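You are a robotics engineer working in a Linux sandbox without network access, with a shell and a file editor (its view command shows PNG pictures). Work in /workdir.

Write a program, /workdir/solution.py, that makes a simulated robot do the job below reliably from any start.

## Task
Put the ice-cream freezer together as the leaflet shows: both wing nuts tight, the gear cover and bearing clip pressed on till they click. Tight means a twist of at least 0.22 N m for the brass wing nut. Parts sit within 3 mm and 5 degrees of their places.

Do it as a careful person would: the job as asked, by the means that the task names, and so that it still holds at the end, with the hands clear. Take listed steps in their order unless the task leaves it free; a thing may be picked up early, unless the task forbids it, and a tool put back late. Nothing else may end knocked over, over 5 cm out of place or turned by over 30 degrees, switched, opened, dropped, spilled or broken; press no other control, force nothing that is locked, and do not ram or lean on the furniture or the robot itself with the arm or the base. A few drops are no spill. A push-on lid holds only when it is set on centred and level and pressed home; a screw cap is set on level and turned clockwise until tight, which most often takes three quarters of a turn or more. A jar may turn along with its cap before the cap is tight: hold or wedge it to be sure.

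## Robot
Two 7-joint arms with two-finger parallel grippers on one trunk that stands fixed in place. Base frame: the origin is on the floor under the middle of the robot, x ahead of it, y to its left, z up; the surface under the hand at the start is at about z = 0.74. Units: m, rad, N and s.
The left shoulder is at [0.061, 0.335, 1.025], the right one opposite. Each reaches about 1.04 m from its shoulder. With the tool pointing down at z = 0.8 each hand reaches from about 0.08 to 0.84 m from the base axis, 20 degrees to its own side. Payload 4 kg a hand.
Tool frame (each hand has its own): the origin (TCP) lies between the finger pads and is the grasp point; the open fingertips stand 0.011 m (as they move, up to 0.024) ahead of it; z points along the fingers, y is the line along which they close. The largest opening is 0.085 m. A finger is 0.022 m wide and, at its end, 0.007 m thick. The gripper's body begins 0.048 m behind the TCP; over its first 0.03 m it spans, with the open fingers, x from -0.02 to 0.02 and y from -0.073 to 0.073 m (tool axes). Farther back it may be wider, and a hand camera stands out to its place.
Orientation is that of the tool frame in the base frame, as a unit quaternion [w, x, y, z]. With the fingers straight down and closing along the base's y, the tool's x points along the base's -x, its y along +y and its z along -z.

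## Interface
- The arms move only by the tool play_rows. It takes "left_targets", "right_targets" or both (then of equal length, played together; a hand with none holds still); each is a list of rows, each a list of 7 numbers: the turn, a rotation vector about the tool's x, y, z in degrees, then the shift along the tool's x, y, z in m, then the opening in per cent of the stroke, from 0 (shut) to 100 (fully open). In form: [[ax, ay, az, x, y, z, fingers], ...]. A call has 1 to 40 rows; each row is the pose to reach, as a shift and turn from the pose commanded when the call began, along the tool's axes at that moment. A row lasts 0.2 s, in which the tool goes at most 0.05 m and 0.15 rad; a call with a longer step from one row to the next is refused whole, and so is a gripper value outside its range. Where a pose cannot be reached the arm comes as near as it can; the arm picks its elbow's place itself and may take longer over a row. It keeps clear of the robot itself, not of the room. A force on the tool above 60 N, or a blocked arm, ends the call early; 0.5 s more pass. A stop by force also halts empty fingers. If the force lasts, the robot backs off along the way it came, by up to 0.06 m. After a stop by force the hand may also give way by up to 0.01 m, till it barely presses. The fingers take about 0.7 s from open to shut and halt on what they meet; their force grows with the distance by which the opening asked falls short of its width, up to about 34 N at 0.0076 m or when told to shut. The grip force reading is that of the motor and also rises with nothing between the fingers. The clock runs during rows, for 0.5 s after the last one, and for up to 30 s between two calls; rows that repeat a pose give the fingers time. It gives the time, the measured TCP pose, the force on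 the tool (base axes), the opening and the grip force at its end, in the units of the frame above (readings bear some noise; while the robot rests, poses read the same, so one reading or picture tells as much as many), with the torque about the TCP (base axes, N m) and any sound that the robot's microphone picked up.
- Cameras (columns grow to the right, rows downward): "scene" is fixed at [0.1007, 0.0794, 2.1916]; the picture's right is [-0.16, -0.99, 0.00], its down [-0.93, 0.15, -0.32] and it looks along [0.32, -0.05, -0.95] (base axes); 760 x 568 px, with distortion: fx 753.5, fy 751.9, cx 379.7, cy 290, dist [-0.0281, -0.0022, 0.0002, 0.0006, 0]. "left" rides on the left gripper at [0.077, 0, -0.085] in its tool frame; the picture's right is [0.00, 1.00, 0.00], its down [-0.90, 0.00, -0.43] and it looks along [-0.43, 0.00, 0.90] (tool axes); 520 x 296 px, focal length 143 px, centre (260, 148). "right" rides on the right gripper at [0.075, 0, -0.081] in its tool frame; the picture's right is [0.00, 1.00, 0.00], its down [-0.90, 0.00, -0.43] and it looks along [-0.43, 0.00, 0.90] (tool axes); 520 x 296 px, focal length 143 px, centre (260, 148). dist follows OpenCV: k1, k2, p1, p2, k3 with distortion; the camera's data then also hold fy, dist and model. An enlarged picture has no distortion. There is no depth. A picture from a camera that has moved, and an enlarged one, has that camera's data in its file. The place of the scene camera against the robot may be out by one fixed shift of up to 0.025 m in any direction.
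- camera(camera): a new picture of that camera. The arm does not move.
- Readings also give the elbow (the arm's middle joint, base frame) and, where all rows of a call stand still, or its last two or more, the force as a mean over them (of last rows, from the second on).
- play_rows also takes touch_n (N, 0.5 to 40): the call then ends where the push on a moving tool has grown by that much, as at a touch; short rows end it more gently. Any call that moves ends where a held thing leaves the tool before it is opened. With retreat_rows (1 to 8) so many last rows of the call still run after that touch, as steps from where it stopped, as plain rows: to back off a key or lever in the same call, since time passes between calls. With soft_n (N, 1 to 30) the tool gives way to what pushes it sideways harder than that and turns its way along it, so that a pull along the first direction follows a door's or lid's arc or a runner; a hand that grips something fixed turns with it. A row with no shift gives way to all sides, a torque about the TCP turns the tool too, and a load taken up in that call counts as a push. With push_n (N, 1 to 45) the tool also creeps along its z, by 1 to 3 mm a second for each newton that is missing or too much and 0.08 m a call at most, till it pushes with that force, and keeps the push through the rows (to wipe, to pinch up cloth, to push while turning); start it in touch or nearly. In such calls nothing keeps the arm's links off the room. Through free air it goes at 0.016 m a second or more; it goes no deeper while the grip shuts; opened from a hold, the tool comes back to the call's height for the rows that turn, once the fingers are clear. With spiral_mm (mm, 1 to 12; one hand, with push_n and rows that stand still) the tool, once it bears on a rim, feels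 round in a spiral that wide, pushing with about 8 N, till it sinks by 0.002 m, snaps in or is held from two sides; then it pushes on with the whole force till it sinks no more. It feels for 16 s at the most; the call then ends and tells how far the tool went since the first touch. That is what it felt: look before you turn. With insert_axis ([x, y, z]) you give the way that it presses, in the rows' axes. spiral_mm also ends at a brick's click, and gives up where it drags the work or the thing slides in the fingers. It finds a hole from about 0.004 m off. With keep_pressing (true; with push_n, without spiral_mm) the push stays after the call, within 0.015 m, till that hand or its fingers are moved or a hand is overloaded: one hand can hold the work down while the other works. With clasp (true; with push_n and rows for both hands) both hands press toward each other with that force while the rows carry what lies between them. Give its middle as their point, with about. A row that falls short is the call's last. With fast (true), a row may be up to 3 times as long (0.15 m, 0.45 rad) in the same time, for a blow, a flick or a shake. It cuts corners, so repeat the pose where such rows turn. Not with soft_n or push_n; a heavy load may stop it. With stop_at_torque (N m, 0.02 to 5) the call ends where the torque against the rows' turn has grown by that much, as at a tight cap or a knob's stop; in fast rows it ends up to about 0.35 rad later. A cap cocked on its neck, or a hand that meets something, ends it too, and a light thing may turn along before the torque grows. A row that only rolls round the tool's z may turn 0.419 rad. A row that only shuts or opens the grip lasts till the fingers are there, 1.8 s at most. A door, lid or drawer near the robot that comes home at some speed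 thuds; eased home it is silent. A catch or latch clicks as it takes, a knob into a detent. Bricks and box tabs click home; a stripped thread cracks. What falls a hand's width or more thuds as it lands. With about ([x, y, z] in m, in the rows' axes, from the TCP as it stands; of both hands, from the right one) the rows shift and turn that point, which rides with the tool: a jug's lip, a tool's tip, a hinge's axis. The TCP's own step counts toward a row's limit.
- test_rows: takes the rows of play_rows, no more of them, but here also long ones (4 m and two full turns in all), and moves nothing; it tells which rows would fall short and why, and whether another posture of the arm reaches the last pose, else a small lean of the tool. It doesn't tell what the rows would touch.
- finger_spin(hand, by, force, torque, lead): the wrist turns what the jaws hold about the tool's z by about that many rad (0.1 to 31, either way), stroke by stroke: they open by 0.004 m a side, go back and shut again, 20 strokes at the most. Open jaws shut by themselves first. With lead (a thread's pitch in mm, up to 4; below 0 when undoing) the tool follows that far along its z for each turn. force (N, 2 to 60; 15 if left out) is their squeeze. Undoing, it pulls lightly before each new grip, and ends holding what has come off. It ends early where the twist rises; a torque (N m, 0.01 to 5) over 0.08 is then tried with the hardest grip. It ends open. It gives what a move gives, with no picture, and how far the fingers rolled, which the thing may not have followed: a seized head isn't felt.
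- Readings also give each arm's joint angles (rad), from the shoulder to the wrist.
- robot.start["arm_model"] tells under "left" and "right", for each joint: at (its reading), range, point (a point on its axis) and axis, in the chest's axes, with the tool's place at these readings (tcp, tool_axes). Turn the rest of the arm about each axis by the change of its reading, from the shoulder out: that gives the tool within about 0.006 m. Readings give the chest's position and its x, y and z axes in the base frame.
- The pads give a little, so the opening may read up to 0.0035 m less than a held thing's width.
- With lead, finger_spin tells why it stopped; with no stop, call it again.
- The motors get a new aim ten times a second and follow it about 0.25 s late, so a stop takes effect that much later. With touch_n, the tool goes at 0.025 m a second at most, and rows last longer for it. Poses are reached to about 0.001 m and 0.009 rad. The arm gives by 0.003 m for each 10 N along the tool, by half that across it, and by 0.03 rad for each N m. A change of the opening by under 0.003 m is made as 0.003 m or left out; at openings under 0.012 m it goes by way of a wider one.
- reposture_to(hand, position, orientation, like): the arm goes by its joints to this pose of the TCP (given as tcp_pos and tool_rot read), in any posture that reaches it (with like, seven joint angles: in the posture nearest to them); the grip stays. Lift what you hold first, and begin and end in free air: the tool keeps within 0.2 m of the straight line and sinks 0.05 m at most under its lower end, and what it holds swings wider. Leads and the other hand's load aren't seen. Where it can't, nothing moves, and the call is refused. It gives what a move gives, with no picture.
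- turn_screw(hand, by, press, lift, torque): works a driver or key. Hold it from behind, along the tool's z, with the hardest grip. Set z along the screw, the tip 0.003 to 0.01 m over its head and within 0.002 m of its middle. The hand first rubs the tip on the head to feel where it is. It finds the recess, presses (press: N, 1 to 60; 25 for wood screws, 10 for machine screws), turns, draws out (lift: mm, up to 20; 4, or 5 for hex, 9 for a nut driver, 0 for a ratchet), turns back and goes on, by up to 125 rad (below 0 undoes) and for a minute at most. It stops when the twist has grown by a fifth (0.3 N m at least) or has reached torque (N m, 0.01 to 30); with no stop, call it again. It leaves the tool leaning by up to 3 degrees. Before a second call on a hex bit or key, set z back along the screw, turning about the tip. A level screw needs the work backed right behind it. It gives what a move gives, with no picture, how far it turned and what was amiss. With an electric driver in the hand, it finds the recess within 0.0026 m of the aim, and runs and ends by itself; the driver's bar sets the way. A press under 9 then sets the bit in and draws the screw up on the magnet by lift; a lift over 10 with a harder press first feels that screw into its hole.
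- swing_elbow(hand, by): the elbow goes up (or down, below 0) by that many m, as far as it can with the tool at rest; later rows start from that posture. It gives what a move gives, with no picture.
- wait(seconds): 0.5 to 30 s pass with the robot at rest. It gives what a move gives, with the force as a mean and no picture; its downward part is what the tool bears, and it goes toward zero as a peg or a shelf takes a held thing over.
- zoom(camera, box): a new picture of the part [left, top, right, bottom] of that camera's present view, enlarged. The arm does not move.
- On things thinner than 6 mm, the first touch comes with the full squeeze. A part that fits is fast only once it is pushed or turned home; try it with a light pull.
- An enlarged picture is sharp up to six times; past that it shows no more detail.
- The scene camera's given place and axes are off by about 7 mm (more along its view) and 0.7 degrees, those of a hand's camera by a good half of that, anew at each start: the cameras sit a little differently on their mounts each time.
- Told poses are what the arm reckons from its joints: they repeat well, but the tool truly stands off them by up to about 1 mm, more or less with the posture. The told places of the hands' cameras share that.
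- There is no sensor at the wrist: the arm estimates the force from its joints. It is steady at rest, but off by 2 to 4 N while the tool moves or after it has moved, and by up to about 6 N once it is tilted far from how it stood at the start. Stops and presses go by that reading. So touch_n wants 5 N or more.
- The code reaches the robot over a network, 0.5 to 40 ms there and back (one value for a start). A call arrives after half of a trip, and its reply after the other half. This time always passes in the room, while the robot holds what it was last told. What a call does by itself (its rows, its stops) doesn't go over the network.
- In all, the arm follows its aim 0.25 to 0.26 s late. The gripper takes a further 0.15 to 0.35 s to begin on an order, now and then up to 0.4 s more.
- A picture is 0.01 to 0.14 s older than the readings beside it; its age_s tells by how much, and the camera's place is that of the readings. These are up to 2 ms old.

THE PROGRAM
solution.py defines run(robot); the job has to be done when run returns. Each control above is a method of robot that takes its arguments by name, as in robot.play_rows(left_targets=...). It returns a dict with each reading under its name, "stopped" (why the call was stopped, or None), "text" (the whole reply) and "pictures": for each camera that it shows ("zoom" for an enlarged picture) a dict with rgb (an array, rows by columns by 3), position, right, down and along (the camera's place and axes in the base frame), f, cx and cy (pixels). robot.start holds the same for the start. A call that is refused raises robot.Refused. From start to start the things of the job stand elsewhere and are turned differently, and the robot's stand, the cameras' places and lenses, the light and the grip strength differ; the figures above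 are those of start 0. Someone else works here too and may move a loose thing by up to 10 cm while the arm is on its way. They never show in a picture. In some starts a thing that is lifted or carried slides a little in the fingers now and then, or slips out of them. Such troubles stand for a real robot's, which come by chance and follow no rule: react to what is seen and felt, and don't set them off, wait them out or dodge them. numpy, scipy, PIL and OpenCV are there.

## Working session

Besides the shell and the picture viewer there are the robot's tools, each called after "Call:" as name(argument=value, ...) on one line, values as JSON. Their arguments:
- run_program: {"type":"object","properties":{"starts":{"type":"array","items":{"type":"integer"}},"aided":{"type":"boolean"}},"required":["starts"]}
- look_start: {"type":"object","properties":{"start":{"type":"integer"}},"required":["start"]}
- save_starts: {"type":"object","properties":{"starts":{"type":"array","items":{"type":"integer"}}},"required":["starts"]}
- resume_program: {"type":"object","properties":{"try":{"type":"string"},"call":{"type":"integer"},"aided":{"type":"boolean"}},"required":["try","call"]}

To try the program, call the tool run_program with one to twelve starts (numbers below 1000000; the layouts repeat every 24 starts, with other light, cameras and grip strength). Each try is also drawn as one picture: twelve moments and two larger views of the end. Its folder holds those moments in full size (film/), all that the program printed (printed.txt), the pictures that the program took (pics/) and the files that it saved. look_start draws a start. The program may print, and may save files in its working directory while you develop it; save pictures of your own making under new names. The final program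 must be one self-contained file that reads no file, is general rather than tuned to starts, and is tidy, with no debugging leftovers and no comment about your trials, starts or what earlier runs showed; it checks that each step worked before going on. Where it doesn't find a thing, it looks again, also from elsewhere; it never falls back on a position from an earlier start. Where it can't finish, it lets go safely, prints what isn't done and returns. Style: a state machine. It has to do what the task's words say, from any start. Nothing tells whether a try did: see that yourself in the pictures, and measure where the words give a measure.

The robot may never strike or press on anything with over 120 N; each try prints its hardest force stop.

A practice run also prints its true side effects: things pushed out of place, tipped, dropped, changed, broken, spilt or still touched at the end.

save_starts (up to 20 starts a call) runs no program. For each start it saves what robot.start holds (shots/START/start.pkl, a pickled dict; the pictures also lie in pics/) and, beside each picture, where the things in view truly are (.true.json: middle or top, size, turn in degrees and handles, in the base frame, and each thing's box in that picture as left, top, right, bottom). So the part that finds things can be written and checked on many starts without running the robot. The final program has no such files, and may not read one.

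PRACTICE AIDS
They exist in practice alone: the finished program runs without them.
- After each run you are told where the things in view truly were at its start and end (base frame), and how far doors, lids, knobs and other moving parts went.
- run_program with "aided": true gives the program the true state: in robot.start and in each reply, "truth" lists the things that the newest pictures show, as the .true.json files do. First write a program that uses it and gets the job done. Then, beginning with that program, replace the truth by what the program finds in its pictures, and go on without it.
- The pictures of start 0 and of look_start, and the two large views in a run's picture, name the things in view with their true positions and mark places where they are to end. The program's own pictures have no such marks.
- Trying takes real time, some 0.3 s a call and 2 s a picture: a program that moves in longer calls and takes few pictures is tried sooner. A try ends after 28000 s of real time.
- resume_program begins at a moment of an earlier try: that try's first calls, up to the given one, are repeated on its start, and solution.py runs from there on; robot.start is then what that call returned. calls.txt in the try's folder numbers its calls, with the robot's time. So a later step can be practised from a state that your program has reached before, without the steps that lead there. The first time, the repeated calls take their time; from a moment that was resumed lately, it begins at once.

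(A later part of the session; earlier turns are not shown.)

```bash
cd /workdir && wc -l src/*.py && cat build.sh && cat dev/hook.py
```

```text
  223 src/a_geometry.py
  225 src/b_parts.py
  150 src/c_vision.py
  203 src/d_arm.py
  122 src/e_search.py
  149 src/f_plan.py
  574 src/g_job.py
 1646 total
#!/bin/bash
# build.sh [extra dev files...]  : no args = final program
cd /workdir; cat src/*.py > solution.py; cp solution.py dev/sol.py
for f in "$@"; do cat dev/$f.py >> solution.py; done
python -m pyflakes solution.py 2>/dev/null; python -c "import ast;ast.parse(open('/workdir/solution.py').read())"


# ================= development hooks =================
import pickle, time, traceback, os
AIDED_SURVEY = True
LOG = open('log.txt', 'w', buffering=1); VIEWS = []; FITS = []; G = dict(truth=[], t=0, job=None, state='', n=0)
NAMES = {'wooden freezer tub': TUB, 'cream cylinder': CAN, 'dasher': DASHER, 'white scraper': SCRAPER, 'cylinder lid': LID, 'blue gear frame': FRAME,
         'black spacer': SPACER, 'brass crown gear': GEAR, 'freezer crank': CRANK, 'brass wing nut': NUT, 'blue gear cover': COVER, 'black bearing clip': CLIP}
def L(*a): print(f"[{G['n']:3d} {G['t']:6.1f}]", *a, file=LOG)
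def f1(v, n=1): return '(' + ' '.join(f'{x:.{n}f}' for x in np.ravel(v)) + ')'
def P6(T): return f1(np.r_[T[:3, 3], Rotation.from_matrix(T[:3, :3]).as_euler('ZYX', degrees=True)])
def true_pose(t):
    k = NAMES[t['name']]; c = np.array(t['centre']) * 1000; z = t['foot_top_z'][0] * 1000; yaw = t['yaw']
    if k is FRAME: return pose(*c[:2], z, yaw=yaw) @ pose(y=-37)
    if k is SCRAPER: return pose(*c, yaw=yaw, pitch=t['tilt']) @ pose(-6.2, z=46)
    if k is CRANK: return pose(*c[:2], 740, yaw=yaw - 68.6) @ pose(-29.4, 26.7) @ k.rest
    return pose(*c[:2], z, yaw=yaw)
def near_truth(th):
    c = [t for t in G['truth'] if NAMES.get(t['name']) is th.kind]
    return min(c, key=lambda t: norm(np.array(t['centre']) * 1000 - th.middle)) if c else None
def tstr(th):
    t = near_truth(th)
    return '' if t is None else f"TRUE {f1(true_pose(t)[:3, 3], 0)} yaw {t['yaw']:.0f} tilt {t['tilt']}"
class Spy:
    def __init__(s, r): s.r = r; s.start = r.start; s.Refused = r.Refused; G['truth'] = r.start.get('truth') or []
    def __getattr__(s, name):
        fn = getattr(s.r, name)
        def call(**k):
            G['n'] += 1
            r = fn(**k); G['t'] = r.get('time', G['t'])
            if r.get('truth'): G['truth'] = r['truth']
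            if name not in ('camera', 'zoom'):
                h = k.get('hand') or ('left' if 'left_targets' in k else 'right'); rows = k.get(h + '_targets', [])
                o = {a: (np.round(b, 2).tolist() if not isinstance(b, str) else b) for a, b in k.items() if 'targets' not in a and a != 'hand'}
                x = {a: b for a, b in r.items() if not (a.split('_')[0] in ('left', 'right') or a.startswith('chest') or 'joints allow' in a or a in ('text', 'time', 'truth', 'pictures', 'stopped', 'stops so far'))}
                q = r[h + '_tool_rot']; T = rigid(Rotation.from_quat(q[1:] + q[:1]).as_matrix(), 1000 * np.array(r[h + '_tcp_pos']))
                err = ''
                if rows and G.get('from') is not None:
                    w = G['from'] @ twist(np.r_[np.array(rows[-1][3:6]) * 1000, rows[-1][:3]]); err = 'e' + f1(np.r_[T[:3, 3] - w[:3, 3], turn_of(T @ inv(w))])
                L(' ', h[0], name if name != 'play_rows' else f'{len(rows)}r', o or '', P6(T @ DOWN), err, 'F' + f1(r[h + '_ft_force'], 0), f"Tz{r[h + '_ft_torque'][2]:.2f} w{1000 * r[h + '_grip_width']:.1f} J{np.degrees(r[h + '_joint angles'][5]):.0f},{np.degrees(r[h + '_joint angles'][6]):.0f},{1000 * r[h + '_elbow'][2]:.0f}", r['stopped'] or '', x or '')
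            return r
        return call
_read = Arm.read
def read(s, r): _read(s, r); G.setdefault('last', {})[s.side] = s.pose
Arm.read = read
_pr = Spy.__getattr__
def ga(s, name):
    c = _pr(s, name)
    def call(**k):
        G['from'] = G['last']['left' if 'left_targets' in k else 'right'] if name == 'play_rows' else None
        return c(**k)
    return call
Spy.__getattr__ = ga
_view_of = Arm.view_of
def view_of(s, p):
    v = _view_of(s, p); v.id = len(VIEWS)
    VIEWS.append(dict(rgb=v.rgb, f=p['f'], cx=p['cx'], cy=p['cy'], side=s.side, tool=v.tool, width=v.width, mount=s.mount, truth=G['truth'], state=G['state'], call=G['n'], told_mount=s.told_mount))
    return v
Arm.view_of = view_of
def snap(things): return [(t.kind.name, t.pose, t.rest, t.done) for t in things]
_fit = fit
def note(th, a, views, others, freedom, blurs, r):
    d = inv(a) @ th.pose
    FITS.append(dict(kind=th.kind.name, before=a, after=th.pose, rest=th.rest, views=[v.id for v in views], others=snap([o for o in others if o is not th]), freedom=freedom, blurs=blurs, share=r, state=G['state'], mounts={x.side: x.mount for x in G['job'].arms}))
    L(f'  FIT#{len(FITS) - 1}', th.kind.name, [v.id for v in views], f'share {r:.2f}', 'd' + f1(np.r_[d[:3, 3], turn_of(d)]), P6(th.pose), tstr(th))
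def fit(th, views, others, freedom=FLAT, blurs=FINE, about=None):
    a = th.pose; r = _fit(th, views, others, freedom, blurs, about)
    if not G.get('quiet'): note(th, a, views, others, freedom, blurs, r)
    return r
_best = best_fit
def best_fit(th, guesses, views, others, freedom=FLAT, blurs=COARSE, about=None):
    q = G.get('quiet'); G['quiet'] = True; a = th.pose if len(guesses) == 0 else guesses[0]; r = _best(th, guesses, views, others, freedom, blurs, about); G['quiet'] = q
    if not q: note(th, a, views, others, freedom, blurs, r)
    return r
_loc = Search.locate
def locate(s, th, riders=()):
    G['quiet'] = True; r = _loc(s, th, riders); G['quiet'] = False; keep = th.pose; L('  LOCATE', r); s.refit(th, riders); th.pose = keep
    return r
Search.locate = locate
_fm = fit_mount
def fit_mount(arm, fv, blurs, thing=None, views=()):
    r = _fm(arm, fv, blurs, thing, views)
    if thing: L('  MOUNT', arm.side, f'{r:.2f}', P6(inv(rigid(arm.told_mount, CAMERA)) @ arm.mount), P6(thing.pose), tstr(thing))
    return r
_sink = Job.sink
def sink(s, seat, entries):
    r = _sink(s, seat, entries); L('  SUNK', s.part.kind.name, r, f'{s.height(seat):.1f}', 'off', f1((s.arm.pose - seat)[:2, 3])); return r
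Job.sink = sink
_fs = Job.follow_slide
def follow_slide(s):
    a = s.part.pose; t0 = time.process_time(); _fs(s); d = inv(a) @ s.part.pose; t = near_truth(s.part)
    tr = '' if t is None else f"true {f1(true_pose(t)[:3, 3] - a[:3, 3], 0)} tilt {t['tilt']}"
    L('  SLIDE' if norm(d - np.eye(4)) > 1e-6 else '  held', s.part.kind.name, f1(np.r_[(s.part.pose - a)[:3, 3], turn_of(d)]), tr, f'cpu {time.process_time() - t0:.1f}')
Job.follow_slide = follow_slide
SNAPS = []
_print = print
def print(*a, **k):
    _print(*a, **k) if k or not str(a[0]).startswith('Trouble') else None
    if not k: L('!!', *a)
def dev_run(robot):
    job = G['job'] = Job(Spy(robot))
    for name in STATES:
        def wrapped(fn=getattr(job, name), name=name):
            G['state'] = name
            t0 = time.process_time()
            if name == 'choose': SNAPS.append(dict(call=G['n'], mounts={x.side: x.mount for x in job.arms}, todo=[(STEPS.index(a), [i for i, p in enumerate(a.places) if p is b][0]) for a, b in job.todo], things=[(*x, job.things.index(t.anchor) if t.anchor in job.things else None) for x, t in zip(snap(job.things), job.things)]))
            L('==', name, job.todo[0][0].kind.name if job.todo else '')
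            r = fn()
            if name == 'choose' and r == job.approach:
                L('  PLAN', job.plan.arm.side, 'reloc' * (job.place is None), job.part.kind.name, f'cost {job.plan.cost:.1f}', P6(job.part.pose @ job.plan.hold @ DOWN), '->', P6(job.plan.place @ job.plan.hold @ DOWN), f'cpu {time.process_time() - t0:.1f}')
            return r
        setattr(job, name, wrapped)
    try: job.run()
    except Exception: L(traceback.format_exc()); print(traceback.format_exc()[-700:])
    finally:
        pickle.dump(dict(views=VIEWS, fits=FITS, snaps=SNAPS, told={x.side: x.told_mount.tolist() for x in job.arms}, things=snap(job.things), mounts={x.side: x.mount for x in job.arms}), open('dev.pkl', 'wb'))
        print('left', len(job.todo), 't', G['t'])
run = dev_run
STATES = 'wake survey calibrate choose approach grasp lift slide_tub aim insert set_down put_back release press run_down tighten check inspect finish recover give_up'.split()
```

```bash
cd /workdir && cat src/a_geometry.py src/b_parts.py
```

```text
"""Assembles the hand-cranked ice-cream freezer, step by step as the leaflet shows.

Every part is a small model made of prisms and tubes. The models are fitted to the pictures of the hand cameras, and
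they also serve to choose grasps that are within reach and clear of everything else.
Lengths are in mm and angles in degrees; a pose is a 4 x 4 matrix.
"""
from contextlib import suppress
from dataclasses import dataclass, field
from functools import cached_property, lru_cache
from itertools import product

import cv2
import numpy as np
from numpy.linalg import inv, norm
from scipy.ndimage import distance_transform_edt
from scipy.spatial import ConvexHull
from scipy.spatial.transform import Rotation

TABLE = 740.0


class Trouble(Exception):
    """Something did not go as planned; the text says what."""


# ---------------------------------------------------------------------------------------------------------- geometry

def rigid(rotation, position):
    matrix = np.eye(4)
    matrix[:3, :3], matrix[:3, 3] = rotation, position
    return matrix


def pose(x=0.0, y=0.0, z=0.0, yaw=0.0, pitch=0.0, roll=0.0):
    return rigid(Rotation.from_euler("ZYX", [yaw, pitch, roll], degrees=True).as_matrix(), (x, y, z))


def twist(change):
    """The pose made by a shift (first three numbers) and a rotation vector (last three)."""
    return rigid(Rotation.from_rotvec(change[3:], degrees=True).as_matrix(), change[:3])


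def turn_of(matrix):
    return Rotation.from_matrix(matrix[:3, :3]).as_rotvec(degrees=True)


def shifted(matrix, x=0.0, y=0.0, z=0.0):
    return rigid(np.eye(3), (x, y, z)) @ matrix


def apply(matrix, points):
    return np.asarray(points, float) @ matrix[:3, :3].T + matrix[:3, 3]


def yaw_of(matrix):
    return np.degrees(np.arctan2(matrix[..., 1, 0], matrix[..., 0, 0]))


def angle_between(a, b):
    return np.degrees(np.arccos(np.clip((a * b).sum(-1) / (norm(a, axis=-1) * norm(b, axis=-1)), -1, 1)))


def wrap(angle, period=360.0):
    return (angle + period / 2) % period - period / 2


def unit(vectors):
    return vectors / (norm(vectors, axis=-1, keepdims=True) + 1e-12)


def along_lines(starts, ends, spacing=1.5, most=30):
    """Points spread along straight lines, with the direction of the line at each."""
    points, tangents = [], []
    for a, b in zip(np.asarray(starts, float), np.asarray(ends, float)):
        count = int(np.clip(norm(b - a) / spacing, 1, most))
        points.append(a + np.outer((np.arange(count) + 1) / (count + 1), b - a))
        tangents.append(np.tile(unit(b - a), (count, 1)))
    return np.concatenate(points), np.concatenate(tangents)


def along_circle(radius, z):
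    angles = np.linspace(0, 2 * np.pi, int(np.clip(4 * radius, 20, 120)), endpoint=False)
    cos, sin = np.cos(angles), np.sin(angles)
    return np.c_[radius * cos, radius * sin, np.full(len(cos), z)], np.c_[-sin, cos, 0 * cos]


def joined(pairs):
    return tuple(np.concatenate(column) for column in zip(*pairs))


def spread(low, high, spacing=5.0):
    return np.linspace(low, high, int(np.ceil(abs(high - low) / spacing)) + 1)


class Prism:
    """A convex outline drawn out from z0 to z1, in the frame `at` of its part."""

    def __init__(self, outline, z0, z1, colour=None, at=np.eye(4), drawn=True):
        outline = np.array(outline, float)
        hull = ConvexHull(outline)
        self.outline, self.z0, self.z1 = outline[hull.vertices], z0, z1
        self.colour, self.at, self.drawn = colour, at, drawn
        self.normals = np.r_[np.c_[hull.equations[:, :2], np.zeros(len(hull.equations))], [[0, 0, 1], [0, 0, -1]]]
        self.offsets = np.r_[-hull.equations[:, 2], z1, -z0]
        self.corners = np.array([(x, y, z) for z in (z0, z1) for x, y in self.outline])

    @cached_property
    def frame_lines(self):
        low, high = np.split(self.corners, 2)
        return along_lines(np.r_[low, high, low], np.r_[np.roll(low, 1, 0), np.roll(high, 1, 0), high])

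    def edges(self, eye):
        return self.frame_lines

    def skin(self):
        rim = np.r_[self.outline, along_lines(self.outline, np.roll(self.outline, 1, 0), 5.0, 99)[0]]
        low, high = self.outline.min(0), self.outline.max(0)
        face = np.array(list(product(spread(low[0], high[0]), spread(low[1], high[1]), (self.z0, self.z1))))
        return np.r_[[(x, y, z) for x, y in rim for z in spread(self.z0, self.z1)], face[self.gap(face) < 1e-6]]

    def gap(self, points):
        return (points @ self.normals.T - self.offsets).max(1)

    def hides(self, points, eye, margin):
        room = self.offsets + margin - points @ self.normals.T
        rate = (eye - points) @ self.normals.T
        rate[np.abs(rate) < 1e-9] = 1e-9
        enters = np.where(rate < 0, room / rate, 0).max(1)
        leaves = np.where(rate > 0, room / rate, 1).min(1)
        return np.maximum(enters, 0) < np.minimum(leaves, 1)


def box(x0, x1, y0, y1, z0, z1, colour=None, **options):
    return Prism(list(product((x0, x1), (y0, y1))), z0, z1, colour, **options)


class Tube:
    """A cylinder about the z axis of the frame `at`, hollow if it has a bore."""

    def __init__(self, radius, z0, z1, colour=None, bore=0.0, at=np.eye(4), drawn=True):
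        self.radius, self.bore, self.z0, self.z1 = radius, bore, z0, z1
        self.colour, self.at, self.drawn = colour, at, drawn

    @cached_property
    def rims(self):
        return joined(along_circle(r, z) for r in (self.radius, self.bore) if r for z in (self.z0, self.z1))

    def edges(self, eye):
        half = np.arccos(min(1.0, self.radius / max(np.hypot(eye[0], eye[1]), 1e-6)))
        angles = np.arctan2(eye[1], eye[0]) + np.array([half, -half])
        feet = np.c_[self.radius * np.cos(angles), self.radius * np.sin(angles), [self.z0] * 2]
        return joined([self.rims, along_lines(feet, feet + (0, 0, self.z1 - self.z0))])

    def skin(self):
        rings = set(product({self.radius, self.bore or self.radius}, spread(self.z0, self.z1)))
        rings |= set(product(spread(self.bore, self.radius), (self.z0, self.z1)))
        return np.array([(r * np.cos(a), r * np.sin(a), z) for r, z in rings
                         for a in np.linspace(0, 2 * np.pi, int(1.3 * r) + 4, endpoint=False)])

    def gap(self, points):
        r = np.hypot(points[:, 0], points[:, 1])
        inner = self.bore - r if self.bore else -r - self.radius
        return np.max([r - self.radius, inner, self.z0 - points[:, 2], points[:, 2] - self.z1], axis=0)

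    def hides(self, points, eye, margin):
        ray = eye - points
        rise = np.where(np.abs(ray[:, 2]) < 1e-9, 1e-9, ray[:, 2])
        ends = (np.array([[self.z0 - margin], [self.z1 + margin]]) - points[:, 2]) / rise
        first, last = np.clip(np.sort(ends, axis=0), 0, 1)
        nearest = np.clip(-(points[:, :2] * ray[:, :2]).sum(1) / ((ray[:, :2] ** 2).sum(1) + 1e-12), first, last)
        least, *outer = (norm(points[:, :2] + ray[:, :2] * t[:, None], axis=1) for t in (nearest, first, last))
        return (last > first) & (least < self.radius + margin) & (np.maximum(*outer) > self.bore - margin)


def circle(radius, z, x=0.0, y=0.0):
    points, tangents = along_circle(radius, z)
    return points + (x, y, 0), tangents


def square(half, z, x=0.0):
    corners = np.array([(x + half, half, z), (x - half, half, z), (x - half, -half, z), (x + half, -half, z)])
    return along_lines(corners, np.roll(corners, 1, 0), 1.0)


class Shape:
    """Solids, and marks: further edges that show in a picture."""

    def __init__(self, solids, marks=()):
        self.solids, self.marks = solids, list(marks)
        self.into = [inv(solid.at) for solid in solids]

    @cached_property
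    def points(self):
        return np.concatenate([apply(solid.at, solid.skin()) for solid in self.solids])

    @cached_property
    def middle(self):
        return (self.points.min(0) + self.points.max(0)) / 2

    @cached_property
    def size(self):
        return norm(self.points - self.middle, axis=1).max()

    def edges(self, eye):
        """The edges that the shape itself does not hide from an eye."""
        pairs = list(self.marks)
        for solid, into in zip(self.solids, self.into):
            if solid.drawn:
                points, tangents = solid.edges(apply(into, eye))
                pairs.append((apply(solid.at, points), tangents @ solid.at[:3, :3].T))
        points, tangents = joined(pairs)
        seen = ~self.hides(points, eye, -0.15)
        return points[seen], tangents[seen]

    def hides(self, points, eye, margin):
        hidden = np.zeros(len(points), bool)
        for solid, into in zip(self.solids, self.into):
            hidden |= solid.hides(apply(into, points), apply(into, eye), margin)
        return hidden

    def gap(self, points):
        """About the distance of each point from the shape; below zero inside it."""
        return np.min([solid.gap(apply(into, points)) for solid, into in zip(self.solids, self.into)], axis=0)


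# ------------------------------------------------------------------------------------------------------------- parts

STUD = 99.1             # the studs' distance from the tub's axis
BEARING = 97.0          # the outer bearing's distance from the frame's axis
NUT_ON, NUT_HOME = 167.0, 159.3     # a nut's height where it meets the thread, and where it bears on the frame
PITCH = 1.25
HALF_TURN = pose(yaw=180)
ALONG_X = pose(pitch=90)
UPRIGHT_XZ = pose(roll=90)


def both_sides(make):
    return [item for at in (np.eye(4), HALF_TURN) for item in make(at)]


def tub_shape():
    ear = np.array([(90, 16.7, 125), (115.6, 16.7, 125), (115.6, -16.7, 125), (90, -16.7, 125)])
    solids = [Tube(87.8, 0, 125, "wood", 78.1, drawn=False), Tube(80, 0, 12, "wood", drawn=False)]
    solids += both_sides(lambda at: [box(87, 115.6, -16.7, 16.7, 100, 125, "steel", at=at, drawn=False),
                                     Tube(3.9, 125, 175, "steel", at=at @ pose(STUD))])
    marks = [circle(87.8, 125), circle(78.1, 125), circle(53, 22)]
    return Shape(solids, marks + both_sides(lambda at: [along_lines(apply(at, ear[:3]), apply(at, ear[1:]))]))


def dasher_shape():
    solids = [box(-41, 41, -5, 5, 0, 4.5, "steel"), box(-5, 5, -41, 41, 0, 4.5, "steel"), Tube(6, 4.5, 134, "steel"),
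              box(-4, 4, -4, 4, 134, 158.3, "steel"), box(-27, 27, -5.6, 5.6, 85.5, 91.5, "steel")]
    solids += both_sides(lambda at: [box(18, 24, -3, 3, 91.5, 106.8, "steel", at=at)] + [
        box(-1.2, 1.2, 0, 35, -7.5, 7.5, "steel", at=at @ pose(z=z, pitch=25)) for z in (28, 60)])
    return Shape(solids, [square(2.5, 160), square(1.8, 108, 21), square(1.8, 108, -21)])


def frame_shape():
    solids = [box(-114, 114, -14.8, 14.8, 0, 8.3, "blue"), Tube(33, 0, 40, "blue", 30), Tube(33, 0, 8, "blue", drawn=False),
              box(-8, 8, 31, 88, 0, 8.4, "blue")]
    solids += both_sides(lambda at: [box(31, 71.6, -5.8, 5.8, 8.3, 18, "blue", at=at)])
    for y0, y1 in ((38, 48), (88, 106)):
        solids += [box(-11.8, 11.8, y0, y1, 0, 23.6, "blue"), box(5.3, 11.8, y0, y1, 23.6, 36, "blue"),
                   box(-11.8, -5.3, y0, y1, 23.6, 36, "blue")]
    return Shape(solids, [circle(4.55, 8.3, STUD), circle(4.55, 8.3, -STUD), circle(7, 8)])


def nut_shape():
    wing = [(10.2, 0.9), (21, 12.8), (20.4, 21.4), (14.5, 21.4), (6, 11.3)]
    wings = both_sides(lambda at: [Prism(wing, -1.75, 1.75, "brass", at @ UPRIGHT_XZ)])
    return Shape([Tube(10, 0, 10.2, "brass")] + wings, [circle(8, 12.1), circle(4.4, 12.1)])


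def crank_shape():
    return Shape([Tube(8, -17.2, 17.2, "steel", at=ALONG_X), Tube(5, -38, 51.4, "steel", at=ALONG_X),
                  Tube(10, -46, -38, "brass", at=ALONG_X), box(51.4, 56.4, -61, 7, -6.3, 6.3, "steel"),
                  Tube(10.5, 58, 108, "red", at=pose(y=-54.2) @ ALONG_X)])


@dataclass(eq=False)
class Grip:
    """A way to hold a part: the fingertips' middle and the hand's headings, in the part's frame."""
    tips: tuple
    headings: tuple
    width: float
    play: float = 16.0          # how much wider the fingers stand before they close
    lean: float = 30.0
    cost: float = 0.0
    toe: float = 0.0            # how far a leaning hand may move aside, to bring its lower corner to the part


@dataclass(eq=False)
class Kind:
    name: str
    shape: Shape
    count: int = 1
    symmetry: int = 1           # how often the part looks the same in a full turn; 0 if it is round
    grips: list = field(default_factory=list)
    rest: np.ndarray = field(default_factory=lambda: np.eye(4))     # how it lies on the table at the start
    falls: tuple = ()           # how else it can come to lie there


ALL_ROUND = tuple(range(0, 360, 15))
ACROSS_Y, ACROSS_X = (0, 180), (90, 270)


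def wall_grips(radius, z, width, play):
    return [Grip(tuple(apply(pose(yaw=a), (radius, 0, z))), (a + 90, a - 90), width, play) for a in ALL_ROUND]


TUB = Kind("tub", tub_shape(), symmetry=2, grips=wall_grips(83, 92, 11, 20))
CAN = Kind("cream cylinder", Shape([Tube(46, 0, 125, "steel", 43), Tube(46, 0, 3, "steel", drawn=False)]), symmetry=0,
           grips=wall_grips(44, 99, 4, 17))
DASHER = Kind("dasher", dasher_shape(), symmetry=2, grips=[Grip((0, 0, 112), ALL_ROUND, 12)])
STAND = Kind("drying stand", Shape([box(-50, 50, -35, 35, 0, 10, "wood"), box(-8, 8, -8, 8, 10, 86, "wood"),
                                    box(-36, 36, -5.6, 5.6, 86, 92, "wood")]
                                   + both_sides(lambda at: [box(28, 34, -3, 3, 92, 107, "wood", at=at)])), symmetry=2)
SCRAPER = Kind("scraper", Shape([Tube(7.5, -18, 0, "steel"), box(7, 19.4, -2.9, 2.9, -91.5, 0, "steel")],
                                [square(3.3, 0)]), count=2,
               grips=[Grip((1, 0, -13), ACROSS_Y, 14, 9, lean=25)]
               + [Grip(tuple(apply(pose(yaw=a), (-4, 0, -13))), (a, a + 180), 14, 9, 25, abs(a) / 10) for a in (-25, -12, 12, 25)],
               falls=[pose(z=4.3, pitch=-90) @ pose(yaw=a) @ pose(-13.2, z=66) for a in (104, -104)])
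FALLEN_GRIPS = [Grip((x, 0, 1.2), ACROSS_Y, 13, 14, cost=abs(x) / 10) for x in (0, 14, -12)]     # in the level frame
LID = Kind("lid", Shape([Tube(48, 6, 10, "steel"), Tube(13.9, 10, 20, "steel", 6.7), Tube(42, 0, 6, "steel", drawn=False)]),
           symmetry=0, grips=[Grip((0, 0, 11.5), ALL_ROUND, 27, lean=30, toe=5)])
SPACER = Kind("spacer", Shape([Tube(16, 0, 26, "black", 5.8)]), count=2, symmetry=0,
              grips=[Grip((0, 0, 6), ALL_ROUND, 31)])
FRAME = Kind("gear frame", frame_shape(),
             grips=[Grip((0, 0, 20), tuple(a + b for a in ACROSS_X for b in range(-45, 46, 15)), 65)])
NUT = Kind("wing nut", nut_shape(), count=2, symmetry=2,
           grips=[Grip((0, 0, 5), ACROSS_X, 42, 14, 40),
                  Grip((0, 0, 2), tuple(a + b for a in ACROSS_Y for b in (-20, 0, 20)), 19.5, 12, 40, 2, toe=6)])
GEAR = Kind("crown gear", Shape([Tube(26, 0, 5.7, "brass"), Tube(8.9, 5.7, 22, "brass")], [square(4.6, 22)]), symmetry=4,
            grips=[Grip((0, 0, 10.5), ALL_ROUND, 17, 9, lean=35, toe=5)])
CRANK = Kind("crank", crank_shape(), grips=[Grip((0, 0, -6), ACROSS_Y, 16)], rest=pose(z=9.8, pitch=2, roll=-5.8))
COVER = Kind("gear cover", Shape([Tube(36.5, 0, 8.5, "blue"), Tube(33.5, 8.5, 10.5, "blue"), Tube(8.9, 16, 27.2, "brass"),
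                                  Tube(20, 10.5, 14.5, "blue", drawn=False)], [circle(7, 29.3)]),
             symmetry=0, grips=[Grip((0, 0, 16.5), ALL_ROUND, 17.5, lean=35, toe=5)])
CLIP = Kind("bearing clip", Shape([box(-15.8, 15.8, -8.85, 8.85, 12.6, 19.7, "black")] + both_sides(
    lambda at: [box(12.5, 15.8, -8.85, 8.85, 0, 12.6, "black", at=at)])), symmetry=2,
            grips=[Grip((0, 0, 6), ACROSS_X, 32, 14, 45, toe=3), Grip((0, 0, 6), ACROSS_Y, 17.7, 14, 45, 2)])

ON_STAND = [at @ pose(31, z=110.4, pitch=4) for at in (np.eye(4), HALF_TURN)]


@dataclass(eq=False)
class Step:
    """One step of the leaflet. Places and spots are in the frame of the part that takes the new one."""
    kind: Kind
    base: Kind
    places: list                # each place is a list of poses that are all right
    entries: tuple              # the heights above its place at which the part begins to fit into something
    spots: tuple = ()           # where to look at the base; if empty, at the entry of the place
    window: float = 60.0
    rests: tuple = (np.eye(4),)     # how the part may settle once it is let go, from its place
    click: float = 0.0          # how much deeper it sits once it has been pressed home


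def turned(place, yaws):
    return [place @ pose(yaw=a) for a in yaws]


def on_studs(z, yaws):
    return [turned(pose(x, z=z), yaws) for x in (STUD, -STUD)]


STEPS = [
    Step(CAN, TUB, [turned(pose(z=12), ALL_ROUND)], (12,), [(0, 0, 23)], 190),
    Step(DASHER, CAN, [turned(pose(z=4), ACROSS_Y)], (122,), [(0, 0, 125)], 120),
    Step(SCRAPER, DASHER, [[at @ pose(21, z=109.7)] for at in (np.eye(4), HALF_TURN)], (105, 17), [(0, 0, 108)], 80),
    Step(LID, CAN, [turned(pose(z=119), ALL_ROUND)], (35, 6), [(0, 0, 125)], 120),
    Step(SPACER, TUB, on_studs(125, ALL_ROUND), (50, 33)),
    Step(FRAME, TUB, [[pose(z=151)]], (24, 7), [(STUD, 0, 175), (-STUD, 0, 175)], rests=(np.eye(4), pose(z=2.7, roll=-10))),
    Step(NUT, TUB, on_studs(NUT_ON, ALL_ROUND), (8,)),
    Step(GEAR, DASHER, [turned(pose(z=143), range(0, 360, 90))], (17,), [(0, 0, 160)], 45),
    Step(CRANK, FRAME, [[pose(0, 67, 29, yaw=90)]], (10,), [(0, 60, 36)], 130, rests=(pose(roll=90),)),
    Step(COVER, FRAME, [turned(pose(z=37), ALL_ROUND)], (3,), [(0, 0, 40)], 100, click=1.5),
    Step(CLIP, FRAME, [turned(pose(0, BEARING, 26.4), ACROSS_Y)], (10,), [(0, BEARING, 36)], 60, click=3),
]


class Thing:
    """A part in the room. It rides on its anchor, which is another thing, an arm or nothing."""

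    def __init__(self, kind, where, anchor=None, fall=None):
        self.kind, self.shape, self.anchor, self.local = kind, kind.shape, anchor, None
        self.fallen, self.done = fall is not None, False
        self.rest = fall if self.fallen else kind.rest
        self.pose = where

    @property
    def pose(self):
        return self.local if self.anchor is None else self.anchor.pose @ self.local

    @pose.setter
    def pose(self, where):
        self.local = where if self.anchor is None else inv(self.anchor.pose) @ where

    def ride_on(self, anchor):
        where = self.pose
        self.anchor = anchor
        self.pose = where

    @property
    def middle(self):
        return apply(self.pose, self.shape.middle)

    @property
    def points(self):
        return apply(self.pose, self.shape.points)


# -------------------------------------------------------------------------------------------------------------- hand

STROKE = 85.0
DOWN = pose(roll=180)           # the tool points down, with its camera on the +x side
CAMERA = np.array([77.0, 0.0, -85.0])


def advance(width):
    """How far the fingers have moved ahead on closing to this width."""
    return np.sqrt(57.15 ** 2 - (width / 2 - 6.28) ** 2) - 44.2


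@lru_cache(maxsize=None)
def hand_shape(width, closing_to=None, with_wrist=False):
    half, tip = width / 2, 11 + advance(width)
    end = tip if closing_to is None else 11 + advance(closing_to)
    inner = [(half + 1, tip - 38), (half + 13, tip - 38), (38, -66), (38, -105), (0, -105), (0, -50)]
    outer = [(half + 13, tip - 41), (half + 33, tip - 49), (63 + width / 8, -66 - width / 4), (56, -78 - width / 5), (30, -80)]
    across = pose(yaw=90, roll=90)
    solids = both_sides(lambda at: [box(-11.3, 11.3, half, half + 7, tip - 38, end, at=at),
                                    box(-7.5, 7.5, half + 7, half + 13, tip - 38, end - 7, at=at),
                                    Prism(inner, -19.5, 19.5, at=at @ across), Prism(outer, -13.5, 13.5, at=at @ across)])
    if with_wrist:
        solids += [Tube(40, -150, -103), Tube(48, -330, -150), box(-55, 0, -18, 18, -121, -84),
                   box(35, 100, -18, 18, -125, -76), box(0, 80, -50, 50, -200, -124)]
    return Shape(solids)


def finger_edges(width):
    """The edges of the finger pads as the hand's own camera sees them, in the tool frame."""
    half, ahead, starts, ends = width / 2, advance(width), [], []
    for side in (1, -1):
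        corners = [(12.6, side * (half + y), ahead + z) for y, z in ((0.74, -28.2), (0.74, 5.1), (5.8, 5.1), (5.8, -28.2))]
        starts += corners + [(-10.5, side * half, ahead - 24), (-7, side * half, ahead + 10.2)]
        ends += corners[1:] + corners[:1] + [(-10.5, side * half, ahead + 7), (7, side * half, ahead + 10.2)]
    return along_lines(starts, ends, 1.0)
```

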